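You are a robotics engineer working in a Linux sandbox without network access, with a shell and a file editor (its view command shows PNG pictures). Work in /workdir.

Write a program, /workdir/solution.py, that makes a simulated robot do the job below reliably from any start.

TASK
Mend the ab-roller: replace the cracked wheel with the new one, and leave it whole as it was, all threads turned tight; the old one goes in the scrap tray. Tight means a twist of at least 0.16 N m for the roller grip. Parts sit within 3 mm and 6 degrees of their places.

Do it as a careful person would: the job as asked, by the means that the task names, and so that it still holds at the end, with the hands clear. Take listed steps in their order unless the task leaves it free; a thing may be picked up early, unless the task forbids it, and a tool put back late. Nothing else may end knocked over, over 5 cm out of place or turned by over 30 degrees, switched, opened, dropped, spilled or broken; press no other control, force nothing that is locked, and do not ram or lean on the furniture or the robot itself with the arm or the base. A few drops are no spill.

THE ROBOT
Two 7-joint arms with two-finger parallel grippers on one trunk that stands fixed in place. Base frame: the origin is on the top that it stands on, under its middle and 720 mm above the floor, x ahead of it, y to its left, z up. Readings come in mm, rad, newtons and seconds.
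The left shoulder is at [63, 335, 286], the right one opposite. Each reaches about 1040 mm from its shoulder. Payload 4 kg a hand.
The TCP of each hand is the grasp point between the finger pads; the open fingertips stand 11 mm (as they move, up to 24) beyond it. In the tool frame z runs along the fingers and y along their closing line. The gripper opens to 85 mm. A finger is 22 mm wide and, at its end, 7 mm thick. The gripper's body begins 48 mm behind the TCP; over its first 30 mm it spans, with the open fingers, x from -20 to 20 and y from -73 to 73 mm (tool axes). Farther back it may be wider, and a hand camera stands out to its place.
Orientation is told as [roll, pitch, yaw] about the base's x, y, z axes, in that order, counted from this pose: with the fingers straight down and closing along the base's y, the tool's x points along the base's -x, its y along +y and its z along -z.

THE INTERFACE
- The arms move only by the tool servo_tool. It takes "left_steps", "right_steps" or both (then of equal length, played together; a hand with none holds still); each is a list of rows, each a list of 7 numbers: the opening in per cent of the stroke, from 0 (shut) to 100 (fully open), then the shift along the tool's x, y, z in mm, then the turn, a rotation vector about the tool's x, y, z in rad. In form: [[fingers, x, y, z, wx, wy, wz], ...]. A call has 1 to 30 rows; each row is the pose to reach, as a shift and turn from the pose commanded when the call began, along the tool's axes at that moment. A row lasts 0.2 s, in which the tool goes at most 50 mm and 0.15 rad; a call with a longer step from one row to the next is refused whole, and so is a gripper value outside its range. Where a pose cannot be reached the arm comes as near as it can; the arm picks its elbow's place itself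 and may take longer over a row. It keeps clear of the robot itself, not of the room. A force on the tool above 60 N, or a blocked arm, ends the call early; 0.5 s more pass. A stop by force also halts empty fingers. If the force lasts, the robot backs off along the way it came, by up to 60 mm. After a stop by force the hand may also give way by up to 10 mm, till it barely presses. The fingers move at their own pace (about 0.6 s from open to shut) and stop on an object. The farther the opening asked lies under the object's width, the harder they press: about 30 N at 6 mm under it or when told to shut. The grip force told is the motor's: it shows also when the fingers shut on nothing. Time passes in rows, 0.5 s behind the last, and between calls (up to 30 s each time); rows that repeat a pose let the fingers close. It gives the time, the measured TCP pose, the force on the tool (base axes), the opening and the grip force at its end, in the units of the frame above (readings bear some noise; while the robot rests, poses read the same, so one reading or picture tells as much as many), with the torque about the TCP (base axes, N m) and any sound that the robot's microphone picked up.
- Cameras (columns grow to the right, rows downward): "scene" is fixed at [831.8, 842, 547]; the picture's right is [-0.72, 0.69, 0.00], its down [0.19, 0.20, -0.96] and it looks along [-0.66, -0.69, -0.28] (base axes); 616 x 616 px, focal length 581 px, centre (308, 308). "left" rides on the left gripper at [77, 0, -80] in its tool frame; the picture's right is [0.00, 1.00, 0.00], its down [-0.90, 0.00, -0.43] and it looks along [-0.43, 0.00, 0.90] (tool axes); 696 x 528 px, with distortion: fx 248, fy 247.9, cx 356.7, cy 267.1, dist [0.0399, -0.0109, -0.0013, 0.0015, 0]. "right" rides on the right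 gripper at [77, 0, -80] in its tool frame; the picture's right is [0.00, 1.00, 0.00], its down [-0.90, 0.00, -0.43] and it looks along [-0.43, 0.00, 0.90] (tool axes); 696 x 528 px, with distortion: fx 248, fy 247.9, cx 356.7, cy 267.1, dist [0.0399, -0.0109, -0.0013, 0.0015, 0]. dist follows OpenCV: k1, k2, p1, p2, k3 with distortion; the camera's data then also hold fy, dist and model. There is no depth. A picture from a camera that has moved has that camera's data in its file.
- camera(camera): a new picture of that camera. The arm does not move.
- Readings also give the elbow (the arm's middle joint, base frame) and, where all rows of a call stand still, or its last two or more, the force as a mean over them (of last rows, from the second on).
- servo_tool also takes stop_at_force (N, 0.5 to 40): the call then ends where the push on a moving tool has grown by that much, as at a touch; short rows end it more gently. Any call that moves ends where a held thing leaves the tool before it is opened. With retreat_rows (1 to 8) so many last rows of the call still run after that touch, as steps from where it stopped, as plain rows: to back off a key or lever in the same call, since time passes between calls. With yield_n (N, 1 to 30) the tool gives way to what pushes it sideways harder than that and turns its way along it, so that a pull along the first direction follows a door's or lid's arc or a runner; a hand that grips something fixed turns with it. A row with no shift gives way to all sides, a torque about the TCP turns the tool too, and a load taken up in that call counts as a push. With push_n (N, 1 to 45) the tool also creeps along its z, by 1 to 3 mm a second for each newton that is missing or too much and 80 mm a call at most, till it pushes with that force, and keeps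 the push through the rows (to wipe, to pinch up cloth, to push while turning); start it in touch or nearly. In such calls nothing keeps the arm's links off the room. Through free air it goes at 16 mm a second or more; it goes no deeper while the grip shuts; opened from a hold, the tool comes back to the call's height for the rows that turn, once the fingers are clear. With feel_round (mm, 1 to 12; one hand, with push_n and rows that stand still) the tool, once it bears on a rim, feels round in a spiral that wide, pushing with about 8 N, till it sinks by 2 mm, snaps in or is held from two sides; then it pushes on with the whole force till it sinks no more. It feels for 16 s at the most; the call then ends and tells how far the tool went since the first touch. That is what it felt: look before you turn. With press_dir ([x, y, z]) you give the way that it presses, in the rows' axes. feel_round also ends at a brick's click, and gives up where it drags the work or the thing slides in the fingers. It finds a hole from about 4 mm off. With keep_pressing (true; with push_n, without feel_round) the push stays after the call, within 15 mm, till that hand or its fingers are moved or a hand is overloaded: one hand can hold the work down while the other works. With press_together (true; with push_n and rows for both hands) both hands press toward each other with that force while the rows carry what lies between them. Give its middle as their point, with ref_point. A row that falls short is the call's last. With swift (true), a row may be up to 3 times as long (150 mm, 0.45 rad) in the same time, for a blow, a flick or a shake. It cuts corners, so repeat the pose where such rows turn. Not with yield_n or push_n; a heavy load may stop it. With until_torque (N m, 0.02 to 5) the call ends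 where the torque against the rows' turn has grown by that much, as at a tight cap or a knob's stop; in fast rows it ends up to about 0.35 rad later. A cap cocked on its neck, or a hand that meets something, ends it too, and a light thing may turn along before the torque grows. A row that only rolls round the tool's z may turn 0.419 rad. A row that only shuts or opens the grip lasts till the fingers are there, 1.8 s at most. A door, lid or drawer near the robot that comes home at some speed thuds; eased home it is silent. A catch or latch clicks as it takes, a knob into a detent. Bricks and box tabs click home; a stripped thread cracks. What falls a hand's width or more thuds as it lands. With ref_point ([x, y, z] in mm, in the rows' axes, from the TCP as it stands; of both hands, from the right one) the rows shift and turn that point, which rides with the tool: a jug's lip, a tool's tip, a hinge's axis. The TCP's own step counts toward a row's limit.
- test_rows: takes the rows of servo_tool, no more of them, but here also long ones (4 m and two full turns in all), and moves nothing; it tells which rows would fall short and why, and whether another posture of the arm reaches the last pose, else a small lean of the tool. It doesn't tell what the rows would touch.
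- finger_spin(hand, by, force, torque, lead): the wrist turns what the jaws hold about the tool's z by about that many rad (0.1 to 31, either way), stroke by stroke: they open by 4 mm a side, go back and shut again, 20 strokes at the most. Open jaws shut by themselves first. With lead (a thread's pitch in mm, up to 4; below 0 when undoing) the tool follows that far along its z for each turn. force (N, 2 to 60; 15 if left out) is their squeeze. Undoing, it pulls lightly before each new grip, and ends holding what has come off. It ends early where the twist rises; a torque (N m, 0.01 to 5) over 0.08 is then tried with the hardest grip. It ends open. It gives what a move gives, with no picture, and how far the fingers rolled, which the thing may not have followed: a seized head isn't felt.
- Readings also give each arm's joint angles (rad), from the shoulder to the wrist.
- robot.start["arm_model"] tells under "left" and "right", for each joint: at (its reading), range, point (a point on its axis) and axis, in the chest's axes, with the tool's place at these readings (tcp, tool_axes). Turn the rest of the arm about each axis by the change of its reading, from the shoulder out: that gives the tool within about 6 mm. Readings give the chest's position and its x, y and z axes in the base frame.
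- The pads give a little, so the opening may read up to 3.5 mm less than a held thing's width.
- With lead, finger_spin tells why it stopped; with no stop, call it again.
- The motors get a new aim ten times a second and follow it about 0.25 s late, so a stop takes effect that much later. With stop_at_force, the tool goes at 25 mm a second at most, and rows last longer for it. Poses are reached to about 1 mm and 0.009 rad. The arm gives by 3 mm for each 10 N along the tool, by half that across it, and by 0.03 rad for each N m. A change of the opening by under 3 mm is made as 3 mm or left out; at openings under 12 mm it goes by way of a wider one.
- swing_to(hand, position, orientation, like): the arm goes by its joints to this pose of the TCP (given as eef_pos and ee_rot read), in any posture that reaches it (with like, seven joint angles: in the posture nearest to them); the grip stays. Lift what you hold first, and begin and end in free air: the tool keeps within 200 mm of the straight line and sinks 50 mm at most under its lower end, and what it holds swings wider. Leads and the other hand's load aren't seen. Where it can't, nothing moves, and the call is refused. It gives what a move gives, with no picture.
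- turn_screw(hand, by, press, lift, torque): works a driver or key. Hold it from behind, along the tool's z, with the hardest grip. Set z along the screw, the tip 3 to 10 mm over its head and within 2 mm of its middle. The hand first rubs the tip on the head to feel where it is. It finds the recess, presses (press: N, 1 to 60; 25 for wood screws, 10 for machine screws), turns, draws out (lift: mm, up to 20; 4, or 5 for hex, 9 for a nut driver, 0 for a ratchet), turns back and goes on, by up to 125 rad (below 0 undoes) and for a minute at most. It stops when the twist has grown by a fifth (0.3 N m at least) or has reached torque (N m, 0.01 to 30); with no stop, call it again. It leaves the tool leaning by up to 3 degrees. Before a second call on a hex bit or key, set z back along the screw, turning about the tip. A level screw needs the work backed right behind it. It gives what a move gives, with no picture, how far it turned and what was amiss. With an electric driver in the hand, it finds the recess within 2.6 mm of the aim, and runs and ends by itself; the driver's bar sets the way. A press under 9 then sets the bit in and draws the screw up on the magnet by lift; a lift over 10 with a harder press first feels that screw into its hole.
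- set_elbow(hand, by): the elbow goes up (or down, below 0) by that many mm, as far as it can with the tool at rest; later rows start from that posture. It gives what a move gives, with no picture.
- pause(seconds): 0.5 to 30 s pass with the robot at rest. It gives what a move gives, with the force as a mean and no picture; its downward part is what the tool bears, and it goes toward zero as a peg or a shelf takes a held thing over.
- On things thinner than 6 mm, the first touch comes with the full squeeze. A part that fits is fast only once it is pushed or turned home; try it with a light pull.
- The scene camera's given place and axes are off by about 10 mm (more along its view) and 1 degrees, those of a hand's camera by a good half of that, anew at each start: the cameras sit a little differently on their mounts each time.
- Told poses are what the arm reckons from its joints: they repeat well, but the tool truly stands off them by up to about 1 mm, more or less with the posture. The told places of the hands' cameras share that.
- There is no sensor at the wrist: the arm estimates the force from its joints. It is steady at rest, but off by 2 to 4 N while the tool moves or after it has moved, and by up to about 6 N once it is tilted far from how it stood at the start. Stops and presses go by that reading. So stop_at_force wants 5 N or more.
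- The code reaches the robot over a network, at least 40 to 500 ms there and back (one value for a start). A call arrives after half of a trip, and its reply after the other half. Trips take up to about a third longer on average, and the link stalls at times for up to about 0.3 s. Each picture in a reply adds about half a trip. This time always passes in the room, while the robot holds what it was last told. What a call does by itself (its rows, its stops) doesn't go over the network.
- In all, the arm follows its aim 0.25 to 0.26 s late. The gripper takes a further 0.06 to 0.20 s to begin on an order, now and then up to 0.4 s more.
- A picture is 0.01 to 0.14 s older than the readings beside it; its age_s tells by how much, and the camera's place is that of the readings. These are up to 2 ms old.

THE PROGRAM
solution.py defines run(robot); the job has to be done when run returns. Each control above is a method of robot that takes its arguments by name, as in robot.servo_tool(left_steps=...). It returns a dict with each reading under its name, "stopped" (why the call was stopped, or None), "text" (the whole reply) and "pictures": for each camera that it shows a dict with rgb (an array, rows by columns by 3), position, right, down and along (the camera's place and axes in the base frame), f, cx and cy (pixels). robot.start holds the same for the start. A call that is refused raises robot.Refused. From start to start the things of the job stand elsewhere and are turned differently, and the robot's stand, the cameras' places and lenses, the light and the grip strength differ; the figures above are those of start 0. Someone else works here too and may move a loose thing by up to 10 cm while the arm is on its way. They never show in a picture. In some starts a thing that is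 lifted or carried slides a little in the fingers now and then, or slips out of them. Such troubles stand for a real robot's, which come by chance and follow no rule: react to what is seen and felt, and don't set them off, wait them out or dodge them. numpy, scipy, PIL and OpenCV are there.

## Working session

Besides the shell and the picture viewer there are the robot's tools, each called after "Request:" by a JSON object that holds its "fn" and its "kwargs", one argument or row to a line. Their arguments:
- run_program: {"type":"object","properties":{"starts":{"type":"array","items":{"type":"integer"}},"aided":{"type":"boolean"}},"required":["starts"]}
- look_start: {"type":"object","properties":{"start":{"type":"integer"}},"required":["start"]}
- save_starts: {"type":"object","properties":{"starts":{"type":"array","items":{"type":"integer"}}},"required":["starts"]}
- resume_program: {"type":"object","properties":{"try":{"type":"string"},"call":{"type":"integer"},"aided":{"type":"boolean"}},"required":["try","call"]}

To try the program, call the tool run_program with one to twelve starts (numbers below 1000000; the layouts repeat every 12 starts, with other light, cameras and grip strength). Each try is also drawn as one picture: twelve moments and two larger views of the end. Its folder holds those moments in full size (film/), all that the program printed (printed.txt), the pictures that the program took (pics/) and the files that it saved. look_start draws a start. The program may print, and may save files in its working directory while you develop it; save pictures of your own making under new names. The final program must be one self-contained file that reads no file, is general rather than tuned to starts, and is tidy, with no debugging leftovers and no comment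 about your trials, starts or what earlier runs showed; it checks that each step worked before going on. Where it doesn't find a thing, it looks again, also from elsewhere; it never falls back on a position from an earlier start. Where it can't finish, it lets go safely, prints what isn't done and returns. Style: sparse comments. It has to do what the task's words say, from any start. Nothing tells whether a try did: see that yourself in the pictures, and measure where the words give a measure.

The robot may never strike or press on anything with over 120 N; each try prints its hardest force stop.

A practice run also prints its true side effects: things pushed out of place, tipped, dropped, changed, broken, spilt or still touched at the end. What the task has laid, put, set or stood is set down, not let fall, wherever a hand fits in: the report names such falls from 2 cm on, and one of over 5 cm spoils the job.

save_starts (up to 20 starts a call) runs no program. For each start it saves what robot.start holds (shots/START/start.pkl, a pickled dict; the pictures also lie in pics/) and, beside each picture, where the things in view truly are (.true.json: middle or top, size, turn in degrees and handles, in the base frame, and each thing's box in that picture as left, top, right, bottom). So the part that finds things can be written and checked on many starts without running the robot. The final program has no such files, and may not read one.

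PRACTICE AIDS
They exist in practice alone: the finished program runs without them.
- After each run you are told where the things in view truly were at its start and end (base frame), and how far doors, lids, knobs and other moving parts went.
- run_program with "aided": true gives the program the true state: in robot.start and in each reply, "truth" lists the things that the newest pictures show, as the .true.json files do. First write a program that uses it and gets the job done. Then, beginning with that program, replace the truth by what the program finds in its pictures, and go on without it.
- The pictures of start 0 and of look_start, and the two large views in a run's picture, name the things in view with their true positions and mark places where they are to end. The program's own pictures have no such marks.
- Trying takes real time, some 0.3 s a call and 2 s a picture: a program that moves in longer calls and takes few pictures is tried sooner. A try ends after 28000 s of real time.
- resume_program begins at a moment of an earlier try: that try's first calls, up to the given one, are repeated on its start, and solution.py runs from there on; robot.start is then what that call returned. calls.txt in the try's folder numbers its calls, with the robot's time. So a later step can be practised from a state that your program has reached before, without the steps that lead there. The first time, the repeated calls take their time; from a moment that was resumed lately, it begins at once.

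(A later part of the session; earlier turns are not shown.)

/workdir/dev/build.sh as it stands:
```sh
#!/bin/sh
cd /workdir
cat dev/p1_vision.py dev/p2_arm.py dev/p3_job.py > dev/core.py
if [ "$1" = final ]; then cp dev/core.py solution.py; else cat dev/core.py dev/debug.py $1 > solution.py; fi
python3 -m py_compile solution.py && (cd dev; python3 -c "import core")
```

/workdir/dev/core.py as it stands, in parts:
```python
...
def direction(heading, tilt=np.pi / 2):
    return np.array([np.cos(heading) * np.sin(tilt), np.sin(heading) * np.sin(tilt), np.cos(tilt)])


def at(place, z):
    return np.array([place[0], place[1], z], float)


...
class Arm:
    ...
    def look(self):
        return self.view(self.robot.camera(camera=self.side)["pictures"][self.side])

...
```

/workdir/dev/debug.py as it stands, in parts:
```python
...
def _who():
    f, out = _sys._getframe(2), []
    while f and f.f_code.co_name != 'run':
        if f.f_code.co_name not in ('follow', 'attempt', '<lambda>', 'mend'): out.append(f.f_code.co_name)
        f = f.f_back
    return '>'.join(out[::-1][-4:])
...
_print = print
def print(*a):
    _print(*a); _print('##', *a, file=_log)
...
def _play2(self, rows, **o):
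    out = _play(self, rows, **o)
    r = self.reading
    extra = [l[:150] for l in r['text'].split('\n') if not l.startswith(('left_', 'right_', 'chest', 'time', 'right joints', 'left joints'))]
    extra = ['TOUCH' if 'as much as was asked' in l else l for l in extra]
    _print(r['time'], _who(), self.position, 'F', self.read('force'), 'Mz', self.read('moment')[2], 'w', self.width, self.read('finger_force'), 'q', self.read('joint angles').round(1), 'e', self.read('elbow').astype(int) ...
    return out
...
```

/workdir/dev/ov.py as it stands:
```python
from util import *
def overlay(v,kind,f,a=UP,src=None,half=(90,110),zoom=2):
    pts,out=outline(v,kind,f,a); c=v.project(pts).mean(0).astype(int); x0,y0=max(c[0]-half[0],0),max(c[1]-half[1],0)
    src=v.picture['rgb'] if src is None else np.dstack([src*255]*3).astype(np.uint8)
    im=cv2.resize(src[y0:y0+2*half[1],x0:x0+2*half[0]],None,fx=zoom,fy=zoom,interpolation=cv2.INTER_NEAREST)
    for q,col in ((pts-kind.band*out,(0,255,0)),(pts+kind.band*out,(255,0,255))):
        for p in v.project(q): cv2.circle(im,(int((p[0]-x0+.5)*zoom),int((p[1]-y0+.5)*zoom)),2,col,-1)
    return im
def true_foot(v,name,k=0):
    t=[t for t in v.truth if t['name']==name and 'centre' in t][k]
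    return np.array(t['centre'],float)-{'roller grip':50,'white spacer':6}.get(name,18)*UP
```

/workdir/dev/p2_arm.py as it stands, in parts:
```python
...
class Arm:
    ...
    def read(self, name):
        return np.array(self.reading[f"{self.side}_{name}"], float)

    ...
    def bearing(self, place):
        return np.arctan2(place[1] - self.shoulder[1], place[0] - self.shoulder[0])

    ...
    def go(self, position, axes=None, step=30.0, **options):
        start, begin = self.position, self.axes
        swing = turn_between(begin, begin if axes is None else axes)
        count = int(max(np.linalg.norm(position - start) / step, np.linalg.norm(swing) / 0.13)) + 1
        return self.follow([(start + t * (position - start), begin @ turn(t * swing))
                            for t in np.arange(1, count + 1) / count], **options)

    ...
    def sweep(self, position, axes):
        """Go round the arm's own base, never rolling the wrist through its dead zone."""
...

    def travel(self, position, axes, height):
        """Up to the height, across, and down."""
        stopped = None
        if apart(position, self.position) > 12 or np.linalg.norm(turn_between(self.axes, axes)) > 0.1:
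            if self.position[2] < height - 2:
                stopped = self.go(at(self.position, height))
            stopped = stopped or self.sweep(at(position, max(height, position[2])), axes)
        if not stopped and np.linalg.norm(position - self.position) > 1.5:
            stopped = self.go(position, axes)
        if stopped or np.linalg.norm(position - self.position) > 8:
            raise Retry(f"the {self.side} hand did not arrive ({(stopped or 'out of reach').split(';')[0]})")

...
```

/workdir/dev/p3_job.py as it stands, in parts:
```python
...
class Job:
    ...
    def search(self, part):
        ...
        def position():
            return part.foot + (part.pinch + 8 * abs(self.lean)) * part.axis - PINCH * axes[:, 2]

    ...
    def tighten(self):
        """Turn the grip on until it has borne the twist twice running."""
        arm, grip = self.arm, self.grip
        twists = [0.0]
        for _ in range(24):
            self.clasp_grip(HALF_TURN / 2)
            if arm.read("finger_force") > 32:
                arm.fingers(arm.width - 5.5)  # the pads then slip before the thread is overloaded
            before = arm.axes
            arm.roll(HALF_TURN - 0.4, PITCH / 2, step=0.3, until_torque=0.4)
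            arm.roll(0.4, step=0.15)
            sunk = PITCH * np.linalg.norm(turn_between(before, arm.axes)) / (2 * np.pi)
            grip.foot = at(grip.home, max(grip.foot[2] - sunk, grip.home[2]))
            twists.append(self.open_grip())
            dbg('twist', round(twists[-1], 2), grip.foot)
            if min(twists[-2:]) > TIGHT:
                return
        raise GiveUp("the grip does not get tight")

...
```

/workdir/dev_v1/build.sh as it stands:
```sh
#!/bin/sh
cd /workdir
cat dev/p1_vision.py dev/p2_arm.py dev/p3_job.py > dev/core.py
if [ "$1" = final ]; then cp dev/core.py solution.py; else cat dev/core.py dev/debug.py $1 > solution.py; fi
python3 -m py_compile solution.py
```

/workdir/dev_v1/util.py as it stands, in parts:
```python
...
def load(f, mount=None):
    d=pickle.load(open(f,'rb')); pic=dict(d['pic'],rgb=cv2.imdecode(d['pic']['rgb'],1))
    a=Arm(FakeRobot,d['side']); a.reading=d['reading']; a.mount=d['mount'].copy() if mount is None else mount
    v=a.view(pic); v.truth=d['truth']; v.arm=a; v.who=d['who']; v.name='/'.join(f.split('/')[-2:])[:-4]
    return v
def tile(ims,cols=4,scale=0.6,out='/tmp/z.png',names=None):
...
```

View /workdir/runs/018_start23/film.png

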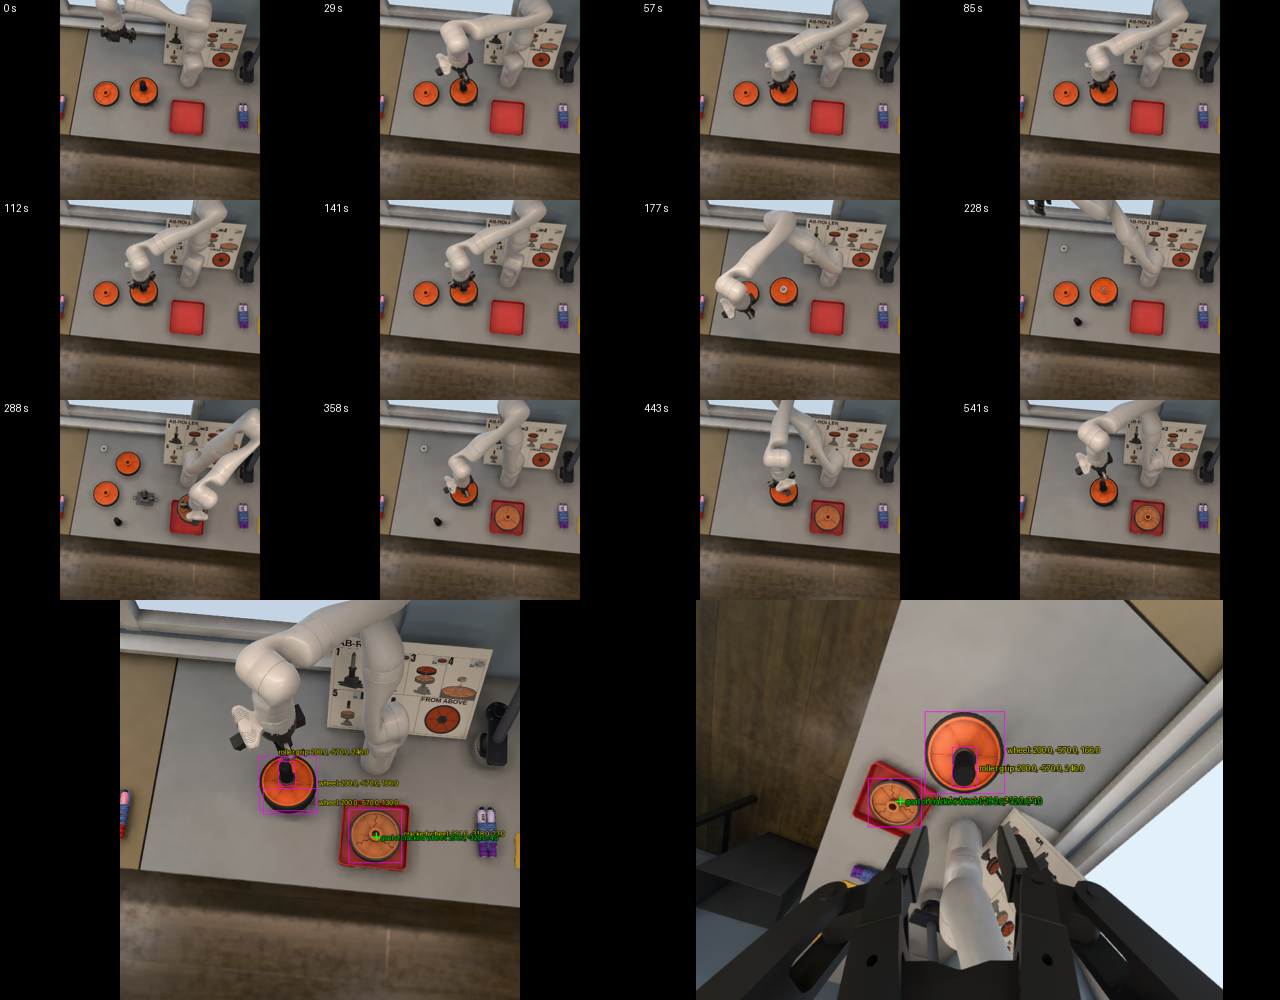

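```bash
cd /workdir && grep " e \[-2[0-9][0-9] " runs/018_start14/log.txt runs/017_*/log.txt | sed 's/F \[.*q \[/q [/' | cut -c6-170 | head -8; python3 - <<'E'
import re,numpy as np
for s in (4,14):
    for l in open(f'/workdir/runs/018_start{s}/log.txt'):
        m=re.search(r' F \[([^]]*)\]',l)
        if m and np.linalg.norm(np.array(m.group(1).split(),float))>13: print(l[:110])
E
grep "tighten>fingers\|tighten>roll" runs/018_start14/log.txt | tail -6 | cut -c1-100; python3 - <<'E'
import json
for s in (11,1,0):
    t=json.load(open(f'/workdir/shots/{s}/pics/000_scene.true.json'))
    t=t if isinstance(t,list) else t.get('things',t)
    print([(x['name'],x.get('centre') or x.get('top'),x.get('size')) for x in t if any(k in x['name'] for k in ('leaf','bench','table','wind','wall ','sill')) and 'prize' not in x['name']])
E
```

```text
018_start14/log.txt:159.0 set_down>carry>travel>go [-109.7 -717.   135.6] q [ 0.4 -0.8  1.9  1.9  0.9  1.1 -0.8] e [-216 -452  579] 
018_start14/log.txt:160.1 put_aside>set_down>carry>go [-109.9 -717.4  126.2] q [ 0.4 -0.8  1.9  1.9  0.9  1.1 -0.8] e [-218 -459  574] 
018_start14/log.txt:163.5 set_down>lower>feel>go [-109.3 -717.6   79.9] q [ 0.4 -0.9  2.   1.9  1.   1.  -0.9] e [-231 -478  552] ['TOUCH']
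018_start14/log.txt:164.9 put_aside>set_down>release>fingers [-109.3 -717.6   79.9] q [ 0.4 -0.9  2.   1.9  1.   1.  -0.9] e [-231 -478  552] 
018_start14/log.txt:166.0 set_down>release>back_off>go [-109.6 -717.1  135.4] q [ 0.4 -0.8  1.9  1.9  0.9  1.1 -0.8] e [-216 -453  578] 
017_start14/log.txt:161.7 set_down>carry>travel>go [-109.5 -717.   134.5] q [ 0.4 -0.8  1.9  1.9  0.9  1.1 -0.8] e [-224 -454  571] 
017_start14/log.txt:162.7 put_aside>set_down>carry>go [-109.6 -717.1  138.3] q [ 0.4 -0.8  1.9  1.9  0.9  1.1 -0.8] e [-222 -451  573] 
017_start14/log.txt:166.3 set_down>lower>feel>go [-109.7 -716.9   81.6] q [ 0.4 -0.9  2.   1.9  1.   1.  -0.9] e [-234 -477  549] 
59.9 put_aside>take>unscrew>comes_free [150.8 -20.1 278.8] F [  6.    2.3 -14.1] Mz 0.01 w 32.0 43.9 q [ 2.4  
84.8 put_aside>take>unscrew>comes_free [150.6 -20.1 279.8] F [  3.6  -1.3 -13.2] Mz -0.08 w 32.0 44.5 q [ 2.4 
97.0 put_aside>take>unscrew>comes_free [150.8 -20.  280.4] F [  5.    3.9 -14.3] Mz -0.07 w 32.0 44.1 q [ 2.3 
109.8 put_aside>take>unscrew>comes_free [150.9 -19.9 281.1] F [  4.4  -0.4 -13.8] Mz -0.03 w 31.5 44.4 q [ 2.4
122.2 put_aside>take>unscrew>comes_free [150.4 -20.1 282.7] F [  1.3   0.8 -13.2] Mz -0.03 w 31.5 43.6 q [ 2.3
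134.2 put_aside>take>unscrew>comes_free [151.2 -19.9 283. ] F [  7.2   1.1 -15.8] Mz -0.09 w 31.5 43.6 q [ 2.4
146.7 put_aside>take>unscrew>comes_free [151.3 -19.9 284.2] F [  7.6   1.4 -14.5] Mz -0.09 w 31.5 43.5 q [ 2.3
390.0 screw_on>start_thread>feel_in [ 151.3 -519.9  284.5] F [13.3  7.7  5.7] Mz 0.03 w 32.1 41.1 q [-0.3 -0.3
390.9 screw_on>start_thread [ 151.3 -519.9  284.5] F [13.   8.2  8.4] Mz 0.01 w 32.1 41.2 q [-0.3 -0.3  0.6  2
394.6 screw_on>start_thread>roll [ 148.6 -521.1  283.9] F [ 4.8  3.5 11.9] Mz 0.15 w 32.1 40.7 q [-0.9 -0.2  0
487.5 screw_on>tighten>fingers [ 149.8 -520.5  277.1] F [-1.8  3.2  0.1] Mz 0.0 w 32.1 25.5 q [ 0.8 
488.7 screw_on>tighten>roll [ 149.6 -520.3  277. ] F [-1.1  0.6  0. ] Mz -0.29 w 31.6 24.6 q [ 0.6 -
489.9 screw_on>tighten>roll [ 149.7 -520.2  277. ] F [-0.3  0.8  0.3] Mz 0.41 w 32.1 25.3 q [ 0.5 -0
495.5 screw_on>tighten>fingers [ 150.2 -520.5  277.1] F [1.2 6.  0.2] Mz -0.08 w 32.1 25.4 q [ 0.8 -
496.5 screw_on>tighten>roll [ 149.8 -520.4  276.6] F [0.4 4.1 1.1] Mz -0.24 w 32.1 25.1 q [ 0.7 -0.8
497.8 screw_on>tighten>roll [ 149.7 -520.1  276.6] F [-1.8  2.  -0.4] Mz 0.43 w 32.1 26.3 q [ 0.5 -0
[]
[]
[]
```

```bash
cd /workdir && python3 - <<'E'
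s=open('dev/p2_arm.py').read()
def rep(a,b):
    global s
    assert s.count(a)==1,a
    s=s.replace(a,b)
rep('''            if self.position[2] < height - 2:
                stopped = self.go(at(self.position, height))
            stopped = stopped or self.sweep(at(position, max(height, position[2])), axes)
''','''            if self.position[2] < height - 2:
                stopped = self.go(at(self.position, height))
            stopped = stopped or self.raise_elbow() or self.sweep(at(position, max(height, position[2])), axes)
            stopped = stopped or self.raise_elbow()
''')
rep('''    def travel(self''','''    def raise_elbow(self):
        """Rolling the hand swings the elbow out; bring it back once it strays behind the shoulder."""
        offset = self.read("elbow") - self.shoulder
        if offset[0] < -100 and abs(offset @ direction(self.bearing(self.position) + np.pi / 2)) > 100:
            self.reading = self.robot.set_elbow(hand=self.side, by=300)
            return self.reading["stopped"]
        return None

    def travel(self''')
open('dev/p2_arm.py','w').write(s)
s=open('dev/p3_job.py').read()
rep("arm.width - 5.5","arm.width - 6")
open('dev/p3_job.py','w').write(s)
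s=open('dev/debug.py').read()
s+='''_re = Arm.raise_elbow
def _re2(self):
    r0 = self.reading; out = _re(self); r = self.reading
    if r is not r0:
        extra = [l[:150] for l in r['text'].split('\\n') if not l.startswith(('left_', 'right_', 'chest', 'time', 'right joints', 'left joints'))]
        _print('ELBOW', round(r['time'] - r0['time'], 1), _who(), np.array(r0[self.side + '_elbow']).astype(int), self.read('elbow').astype(int), self.position - r0[self.side + '_eef_pos'], self.read('joint angles').round(1), extra, file=_log)
    return out
Arm.raise_elbow = _re2
'''
open('dev/debug.py','w').write(s)
E
cat > dev/x_drop.py <<'E'

# ---- emulated slips
SALT, CHANCE, NAMES, MOST = 1, 0.25, ('grip', 'spacer', 'new wheel', 'sound wheel', 'cracked wheel'), 4
_job = []
_init = Job.__init__
def _init2(self, robot):
    _init(self, robot); _job.append(self)
    self._rng = np.random.default_rng([SALT, int(robot.start['pictures']['scene']['rgb'].sum())]); self._drops = 0
Job.__init__ = _init2
def _play3(self, rows, **o):
    j = _job[0]; w = _who()
    if j.held and j.held.name in NAMES and not o and len(rows) > 2 and ('lift>go' in w or 'carry>travel' in w) and j._drops < MOST and j._rng.random() < CHANCE:
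        j._drops += 1
        k = j._rng.integers(0, len(rows))
        rows = (list(rows) + [rows[-1]] * 3)[:k + 3]
        self.reading = self.robot.servo_tool(**{f'{self.side}_steps': [[0 if i < k else 70, *map(float, r)] for i, r in enumerate(rows)]})
        _play2(self, [np.zeros(6)] * 3)
        _print('DROP', j.held.name, w, self.position, file=_log)
        return 'the held thing left the tool'
    return _play2(self, rows, **o)
Arm.play = _play3
E
dev/build.sh dev/x_drop.py
```

```text
(no output)
```

Request:
{"fn": "run_program", "kwargs": {
  "starts": [0,1,2,3,9,11],
  "aided": true
}}

```text
start 0: the program ran to its end; ended at 1079 s after 611 calls; force stops 0; side effects: none; picture: runs/019_start0/film.png
truly, at the start (base frame, mm): wheel middle [231.0, -156.0, 18.0], turned 144.0 degrees; wheel middle [151.0, -20.0, 166.0], turned 90.0 degrees; white spacer middle [150.0, -20.0, 190.0], turned 90.0 degrees; roller grip middle [151.0, -20.0, 246.0], turned 90.0 degrees; cracked wheel middle [151.0, -20.0, 130.0], turned 90.0 degrees; scrap top [241.0, 230.0, 4.0], turned 90.0 degrees
truly, at the end (base frame, mm): wheel middle [150.0, -19.0, 130.0], turned 140.0 degrees; wheel middle [150.0, -20.0, 166.0], turned 91.0 degrees; white spacer middle [268.0, 16.0, 6.0], turned 113.0 degrees; roller grip middle [84.0, -184.0, 50.0], turned 29.0 degrees; cracked wheel middle [242.0, 230.0, 22.0], turned 137.0 degrees; scrap top [240.0, 230.0, 4.0], turned 90.0 degrees; scrap tray middle [240.0, 230.0, 18.0], turned 90.0 degrees; red wound rope middle [249.0, -505.0, 16.0], turned 93.0 degrees
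truly, parts that move: yellow prize box left inner wall turns from 90 (shut) to 0 (open) degrees: 0 at the start, 0 to 0 on the way, 0 at the end; yellow prize box left outer wall turns from 90 (shut) to 0 (open) degrees: -0 at the start, -0 to -0 on the way, -0 at the end; yellow prize box left back ear turns from 90 (shut) to 0 (open) degrees: 0 at the start, 0 to 0 on the way, 0 at the end; yellow prize box left lid wing turns from 90 (shut) to 0 (open) degrees: 0 at the start, 0 to 0 on the way, 0 at the end; yellow prize box left wall top turns from 90 (shut) to 0 (open) degrees: 0 at the start, 0 to 0 on the way, 0 at the end; yellow prize box left front ear turns from 90 (shut) to 0 (open) degrees: -0 at the start, -0 to -0 on the way, -0 at the end
Trouble: the left hand did not arrive (the held thing left the tool)
Trouble: the sound wheel slipped from the fingers
Trouble: the spacer does not stay put
Trouble: the spacer does not stay put
Trouble: the spacer does not stay put
Trouble: the spacer does not stay put
Trouble: the spacer does not stay put
Trouble: the spacer does not stay put
Not done: too many tries

start 1: the program ran to its end; ended at 488 s after 262 calls; force stops 0; side effects: ar wheel high is still touched; picture: runs/019_start1/film.png
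truly, at the start (base frame, mm): wheel middle [147.0, -744.0, 18.0], turned -137.0 degrees; wheel middle [151.0, -520.0, 166.0], turned 90.0 degrees; white spacer middle [150.0, -520.0, 190.0], turned 90.0 degrees; roller grip middle [151.0, -520.0, 246.0], turned 90.0 degrees; cracked wheel middle [151.0, -520.0, 130.0], turned 90.0 degrees; scrap top [241.0, -270.0, 4.0], turned 90.0 degrees
truly, at the end (base frame, mm): wheel middle [150.0, -520.0, 130.0], turned -123.0 degrees; wheel middle [151.0, -520.0, 166.0], turned -137.0 degrees; white spacer middle [307.0, -825.0, 6.0], turned 120.0 degrees; roller grip middle [276.0, -633.0, 50.0], turned -177.0 degrees; cracked wheel middle [242.0, -268.0, 22.0], turned 173.0 degrees; scrap top [240.0, -270.0, 4.0], turned 90.0 degrees; scrap tray middle [240.0, -270.0, 18.0], turned 90.0 degrees; leaflet middle [-145.0, -322.0, 133.0], turned 85.0 degrees
truly, parts that move: yellow prize box left inner wall turns from 90 (shut) to 0 (open) degrees: 0 at the start, 0 to 0 on the way, 0 at the end
Trouble: the right hand did not arrive (the held thing left the tool)
Trouble: the sound wheel slipped from the fingers
Trouble: the right hand did not arrive (the held thing left the tool)
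Trouble: the sound wheel slipped from the fingers
Trouble: the sound wheel does not go down the axle
Trouble: the sound wheel does not go down the axle
Trouble: the sound wheel does not go down the axle
Not done: too many tries

start 2: the program ran to its end; ended at 374 s after 219 calls; force stops 0; side effects: none; picture: runs/019_start2/film.png
truly, at the start (base frame, mm): wheel middle [77.0, -733.0, 18.0], turned -8.0 degrees; wheel middle [150.0, -520.0, 166.0], turned 90.0 degrees; white spacer middle [150.0, -520.0, 190.0], turned 90.0 degrees; roller grip middle [150.0, -520.0, 246.0], turned 90.0 degrees; cracked wheel middle [150.0, -520.0, 130.0], turned 90.0 degrees; scrap top [240.0, -270.0, 4.0], turned 90.0 degrees
truly, at the end (base frame, mm): wheel middle [121.0, -760.0, 18.0], turned 18.0 degrees; wheel middle [-130.0, -677.0, 18.0], turned 36.0 degrees; white spacer middle [216.0, -830.0, 6.0], turned 111.0 degrees; roller grip middle [260.0, -696.0, 50.0], turned 164.0 degrees; cracked wheel middle [241.0, -269.0, 22.0], turned 173.0 degrees; scrap top [240.0, -270.0, 4.0], turned 90.0 degrees; red wound rope middle [248.0, -1005.0, 16.0], turned 93.0 degrees; spare cord middle [180.0, -1143.0, 2.0]
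truly, parts that move: yellow prize box right front ear turns from 90 (shut) to 0 (open) degrees: -0 at the start, -0 to -0 on the way, -0 at the end; yellow prize box left inner wall turns from 90 (shut) to 0 (open) degrees: 0 at the start, 0 to 0 on the way, 0 at the end
Trouble: the right hand did not arrive (the held thing left the tool)
Trouble: the fingers did not get the new wheel
Trouble: the fingers did not get the new wheel
Trouble: the fingers did not get the new wheel
Trouble: the fingers did not get the new wheel
Trouble: the fingers did not get the new wheel
Not done: too many tries

start 3: the program ran to its end; ended at 462 s after 280 calls; force stops 0; side effects: ar worn was dropped, not set down; picture: runs/019_start3/film.png
truly, at the start (base frame, mm): wheel middle [119.0, -779.0, 18.0], turned 104.0 degrees; wheel middle [150.0, -520.0, 166.0], turned 90.0 degrees; white spacer middle [150.0, -520.0, 190.0], turned 90.0 degrees; roller grip middle [150.0, -520.0, 246.0], turned 90.0 degrees; cracked wheel middle [150.0, -520.0, 130.0], turned 90.0 degrees; scrap top [240.0, -270.0, 4.0], turned 90.0 degrees
truly, at the end (base frame, mm): wheel middle [150.0, -520.0, 130.0], turned 120.0 degrees; wheel middle [151.0, -520.0, 166.0], turned 89.0 degrees; white spacer middle [151.0, -520.0, 190.0], turned 89.0 degrees; roller grip middle [167.0, -697.0, 18.0], turned 117.0 degrees; cracked wheel middle [241.0, -266.0, 22.0], turned 172.0 degrees; scrap top [240.0, -270.0, 4.0], turned 90.0 degrees; red wound rope middle [248.0, -1005.0, 16.0], turned 93.0 degrees
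Trouble: the right hand did not arrive (the held thing left the tool)
Trouble: the right hand did not arrive (the held thing left the tool)
Trouble: the new wheel slipped from the fingers
Trouble: the right hand did not arrive (the held thing left the tool)
Trouble: the right hand did not arrive (out of reach)
Trouble: the right hand did not arrive (out of reach)
Trouble: the right hand did not arrive (out of reach)
Trouble: the right hand did not arrive (out of reach)
Trouble: the right hand did not arrive (out of reach)
Not done: too many tries

start 9: the program ran to its end; ended at 448 s after 238 calls; force stops 0; side effects: ar worn was dropped, not set down; picture: runs/019_start9/film.png
truly, at the start (base frame, mm): wheel middle [149.0, -167.0, 18.0], turned -114.0 degrees; wheel middle [150.0, -20.0, 166.0], turned 90.0 degrees; white spacer middle [150.0, -20.0, 190.0], turned 90.0 degrees; roller grip middle [150.0, -20.0, 246.0], turned 90.0 degrees; cracked wheel middle [150.0, -20.0, 130.0], turned 90.0 degrees; scrap top [241.0, 230.0, 4.0], turned 90.0 degrees
truly, at the end (base frame, mm): wheel middle [150.0, -19.0, 130.0], turned -112.0 degrees; wheel middle [151.0, -20.0, 166.0], turned 90.0 degrees; white spacer middle [150.0, -20.0, 190.0], turned 91.0 degrees; roller grip middle [299.0, 148.0, 50.0], turned -166.0 degrees; cracked wheel middle [245.0, 230.0, 22.0], turned 139.0 degrees; scrap top [241.0, 230.0, 4.0], turned 90.0 degrees; scrap tray middle [241.0, 230.0, 18.0], turned 90.0 degrees; red wound rope middle [248.0, -505.0, 16.0], turned 93.0 degrees
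truly, parts that move: yellow prize box left inner wall turns from 90 (shut) to 0 (open) degrees: 0 at the start, 0 to 0 on the way, 0 at the end; yellow prize box left wall top turns from 90 (shut) to 0 (open) degrees: 0 at the start, 0 to 0 on the way, 0 at the end; yellow prize box left outer wall turns from 90 (shut) to 0 (open) degrees: -0 at the start, -0 to -0 on the way, -0 at the end; yellow prize box left front ear turns from 90 (shut) to 0 (open) degrees: -0 at the start, -0 to -0 on the way, -0 at the end
Trouble: the left hand did not arrive (the held thing left the tool)
Trouble: the new wheel slipped from the fingers
Trouble: the grip slipped from the fingers
Not done: the hand cannot get at the grip

start 11: the program ran to its end; ended at 477 s after 278 calls; force stops 0; side effects: none; picture: runs/019_start11/film.png
truly, at the start (base frame, mm): wheel middle [195.0, -798.0, 18.0], turned -152.0 degrees; wheel middle [201.0, -570.0, 166.0], turned 90.0 degrees; white spacer middle [200.0, -570.0, 190.0], turned 90.0 degrees; roller grip middle [201.0, -570.0, 246.0], turned 90.0 degrees; cracked wheel middle [201.0, -570.0, 130.0], turned 90.0 degrees; scrap top [291.0, -320.0, 4.0], turned 90.0 degrees
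truly, at the end (base frame, mm): wheel middle [201.0, -570.0, 130.0], turned -138.0 degrees; wheel middle [201.0, -571.0, 166.0], turned 86.0 degrees; roller grip middle [201.0, -570.0, 246.0], turned -110.0 degrees; cracked wheel middle [292.0, -321.0, 22.0], turned 151.0 degrees; scrap top [291.0, -320.0, 4.0], turned 90.0 degrees; yellow prize box right front ear middle [380.0, 455.0, 2.0], turned to -0.0 degrees (shut 90.0, open 0.0)
truly, parts that move: yellow prize box right front ear turns from 90 (shut) to 0 (open) degrees: -0 at the start, -0 to -0 on the way, -0 at the end; yellow prize box left inner wall turns from 90 (shut) to 0 (open) degrees: 0 at the start, 0 to 0 on the way, 0 at the end
Trouble: the right hand did not arrive (the held thing left the tool)
Done.
```

```bash
cd /workdir && cat > dev/drops.py <<'E'
import sys,re,glob
N={'grip':'roller ','spacer':'white s','new':'wheel','sound':'wheel','cracked':'cracked'}
for d in sorted(glob.glob(sys.argv[1]+'*')):
    L=open(d+'/log.txt').read().split('\n')
    for i,l in enumerate(L):
        if l.startswith('DROP'):
            nm=N[l.split()[1]]; look=next((x for x in L[i:] if x.startswith('LOOK')),'LOOK 0 []')
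            tr=[t[1:] for t in eval(look[look.index('['):]) if t[0]==nm]
            if nm=='wheel' and len(tr)==2: tr=tr[l.split()[1]=='sound']
            sg=next((x for x in L[i:] if '# sight' in x),'')
            print(d[5:],'L',i+1,'v',look.split()[1],l.split()[1],re.sub(r'\.\d*','',l[l.index('['):]),'->',tr,re.sub(r'array|[() ]','',sg[sg.find('(') if '(' in sg else 0:]))
E
python3 dev/drops.py runs/019; grep -h ELBOW runs/019_start{1,11}/log.txt | head -5 | cut -c1-200; grep -c ELBOW runs/019_*/log.txt | tr '\n' ' '
```

```text
019_start0 L 120 v 13 spacer [321  56 261 ] -> [([268, 16, 6], 113, 0)] [268.86,16.72,0.],[0.,0.,1.]
019_start0 L 215 v 30 sound [309 440 278] -> ([304, 437, 18], -170, 0) [303.92,438.17,0.],[0.,0.,1.]
019_start1 L 97 v 10 grip [ 305 -653  352] -> [([276, -633, 50], -177, 0)] [277.45,-633.17,0.],[0.,0.,1.]
019_start1 L 216 v 31 sound [ -60 -673  159] -> ([-58, -675, 18], 44, 0) [-58.08,-674.38,0.],[0.,0.,1.]
019_start1 L 247 v 37 sound [ 130 -563  279] -> ([26, -763, 18], -86, 180) [26.66,-761.53,11.87],[-0.01,-0.01,1.]
019_start1 L 267 v 41 sound [  24 -762  224 ] -> ([27, -761, 18], -85, 180) [27.21,-759.26,12.35],[0.,0.,1.]
019_start11 L 121 v 14 spacer [  70 -778  262] -> [([100, -756, 6], 50, 0)] [100.77,-755.17,0.],[0.,0.,1.]
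019_start2 L 196 v 27 new [ 151 -549  285] -> ([127, -753, 18], 18, 180) [126.67,-753.05,11.96],[-0.,0.,1.]
019_start3 L 118 v 14 spacer [-138 -805   81] -> [([-138, -769, 6], 40, 0)] [-136.97,-770.37,0.],[0.,0.,1.]
019_start3 L 168 v 22 cracked [ 244 -268  286] -> [([241, -266, 22], 172, 0)] [242.43,-265.56,4.],[0.,0.,1.]
019_start3 L 193 v 27 new [ 120 -779   195] -> ([117, -779, 18], 102, 0) [118.55,-779.7,0.],[0.,0.,1.]
019_start3 L 273 v 43 grip [ 232  -633  351] -> [([167, -697, 18], 117, 92)] [213.48,-666.12,20.5],[-0.81,-0.58,-0.05]
019_start9 L 166 v 21 cracked [244 228 138] -> [([246, 230, 22], 139, 0)] [245.42,229.99,4.],[0.,0.,1.]
019_start9 L 189 v 26 new [ 148 -166  283] -> ([149, -174, 18], -118, 0) [148.57,-174.4,0.],[0.,0.,1.]
019_start9 L 270 v 42 grip [320  47 352] -> [([299, 148, 50], -166, 98)] [314.37,115.33,0.],[0.,0.,1.]
ELBOW 1.3 get_ready>travel [ -79 -302  681] [ -55 -282  687] [0.2 0.  0.1] [-0.4 -0.3  0.5  2.   0.1  1.4  1.3] ['right hand out of reach, approached as far as the arm can: row 1']
ELBOW 2.9 put_aside>set_down>carry>travel [-158 -503  601] [ -68 -292  684] [ 0.   0.3 -0.2] [-0.3 -0.3  0.5  1.9  0.2  1.5  1.3] ['right hand out of reach, approached as far as the arm can: row 1']
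ELBOW 1.5 in_tray>locate_tray>look_from>travel [ -64 -262  682] [ -64 -303  687] [ 0.2 -0.3  0.1] [-0.3 -0.3 -0.3  1.6 -0.1  1.8  0.2] ['right hand out of reach, approached as far as the arm can: row 
ELBOW 2.6 put_aside>set_down>carry>travel [-106 -566  592] [ -26 -355  697] [-0.3  0.4 -0.9] [ 0.2 -0.2  1.   1.8  0.2  1.5  1.3] ['right hand out of reach, approached as far as the arm can: row 1']
ELBOW 2.0 look_from>travel [ -81 -484  650] [ -21 -357  698] [ 0.1 -0.2 -0.6] [ 0.2 -0.2  1.   1.5  0.2  1.8  0.8] ['right hand out of reach, approached as far as the arm can: row 1']
runs/019_start0/log.txt:1 runs/019_start1/log.txt:3 runs/019_start11/log.txt:2 runs/019_start2/log.txt:1 runs/019_start3/log.txt:5 runs/019_start9/log.txt:1 
```

```bash
cd /workdir && f(){ sed -e 's/ q \[[^]]*\]//; s/ e \[[^]]*\]//; s/array//g; s/^\(LOOK [0-9]*\).*/\1/' | cut -c1-190; }; echo 0; grep -m1 -B14 "does not stay" runs/019_start0/log.txt | grep "#\|LOOK" | f; echo 1; grep -m1 -B9 "does not go" runs/019_start1/log.txt | f; echo 2; grep -m1 -B7 "did not get" runs/019_start2/log.txt | f; echo 3; grep -m1 -B5 "(out of reach" runs/019_start3/log.txt | sed 's/F \[.*q \[/q [/' | cut -c1-270
```

```text
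0
LOOK 56
  # sight spacer (([270.19,  15.94,   0.  ]), ([0., 0., 1.]))
LOOK 57
  # sight spacer None
LOOK 58
LOOK 59
  # sight spacer (([269.05,  16.65,   0.  ]), ([0., 0., 1.]))
## Trouble: the spacer does not stay put
1
LOOK 45
  # hold sound wheel [-2.18 -0.   44.  ] [-1.07  0.17  0.4 ] [0.11 0.33 0.01]
409.4 mount>carry>go>_play3 [ 150.1 -517.1  270.2] F [ 0.6  0.  -1.4] Mz 0.3 w 37.4 27.6 
414.1 lower>feel>go>_play3 [ 149.6 -518.1  203.6] F [-0.1  0.7  1.5] Mz 0.17 w 37.1 27.6 ['TOUCH']
419.7 mount>feel_in>_play3 [ 150.1 -517.1  203.9] F [-0.4  0.  -1.3] Mz -0.09 w 37.1 27.6 ['the right tool went since the first touch: [0.7, 0.8, 0.2]', 'stopped in row 3 (right hand): it sa
420.9 lower>feel>go>_play3 [ 150.2 -517.4  203.5] F [-0.1  0.8  0.8] Mz 0.06 w 37.1 28.0 ['TOUCH']
425.9 mount>feel_in>_play3 [ 148.7 -518.1  203. ] F [1.4 1.1 1. ] Mz -0.08 w 37.1 28.1 ['the right tool went since the first touch: [-1.5, -0.6, -0.2]', 'stopped in row 3 (right hand): it sa
427.1 lower>feel>go>_play3 [ 148.6 -518.   203. ] F [0.2 1.2 1.5] Mz -0.01 w 37.1 27.6 ['TOUCH']
433.3 mount>feel_in>_play3 [ 149.6 -516.8  203.5] F [ 0.3  0.5 -1.6] Mz -0.14 w 37.1 27.9 ['the right tool went since the first touch: [0.9, 1.2, 0.3]', 'stopped in row 3 (right hand): it sa
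## Trouble: the sound wheel does not go down the axle
2
311.1 reach_round>travel>go>_play3 [ 125.7 -752.5  114.2] F [ 0.  -0.3  1.2] Mz -0.24 w 58.0 0.1 
LOOK 29
  # sight new wheel (([ 126.26, -752.8 ,   12.1 ]), ([-0.,  0.,  1.]))
314.3 reach_round>feel>go>_play3 [ 126.6 -753.4   60.4] F [-1.7 -2.2  0.7] Mz -0.02 w 58.0 0.1 
LOOK 30
  # sight new wheel (([ 126.4 , -752.49,   12.29]), ([-0.,  0.,  1.]))
316.3 take>clasp>fingers>_play3 [ 126.6 -753.2   60.2] F [-1.  -2.8  0.7] Mz -0.03 w 0.0 20.0 
## Trouble: the fingers did not get the new wheel
3
  # sight grip (array([ 159.89, -702.98,   20.5 ]), array([ 0.82,  0.57, -0.05]))
  # plan grip 0.8 [-0.56 -0.39  0.73] [-0.6  -0.41 -0.68]
441.6 reach_round>travel>go>_play3 [ 136.9 -719.1  193.2] q [-0.9  1.1  1.7  1.7  2.1 -2.1 -3.1] e [ 300 -627  463] ['right hand out of reach, approached as far as the arm can: row 5 (row 5: joint 6, 7 at its end (1 is at the shoulder); short by 29.0 mm and 0.0 rad)']
442.6 reach_round>travel>sweep>_play3 [ 156.8 -708.2  201.4] q [-0.7  1.2  1.9  1.8  2.  -2.1 -3.1] e [ 359 -589  431] ['right hand out of reach, approached as far as the arm can: row 2 (row 2: joint 6, 7 at its end (1 is at the shoulder); short by 9.0 mm and 0.07 rad)'
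443.7 reach_round>travel>go>_play3 [ 178.5 -690.5  170.5] q [-0.5  1.4  2.2  2.   2.  -2.  -3.1] e [ 419 -542  342] ['right hand out of reach, approached as far as the arm can: row 3 (row 3: joint 6, 7 at its end (1 is at the shoulder); short by 21.0 mm and 0.122 rad)']
## Trouble: the right hand did not arrive (out of reach)
```

```bash
cd /workdir/dev && python3 - <<'E'
from ov import *
R='../runs/019_start'
ims=[]
for f in ('2/v029','2/v025','0/v057','9/v043','3/v045'):
    v=load(R+f+'.pkl'); ims.append(v.picture['rgb'][90:440,170:540])
    if f=='0/v057': ims.append((v.white+0.4*(1-v.clear))[90:440,170:540])
tile(ims,3,1.0)
E
```

```text
(no output)
```

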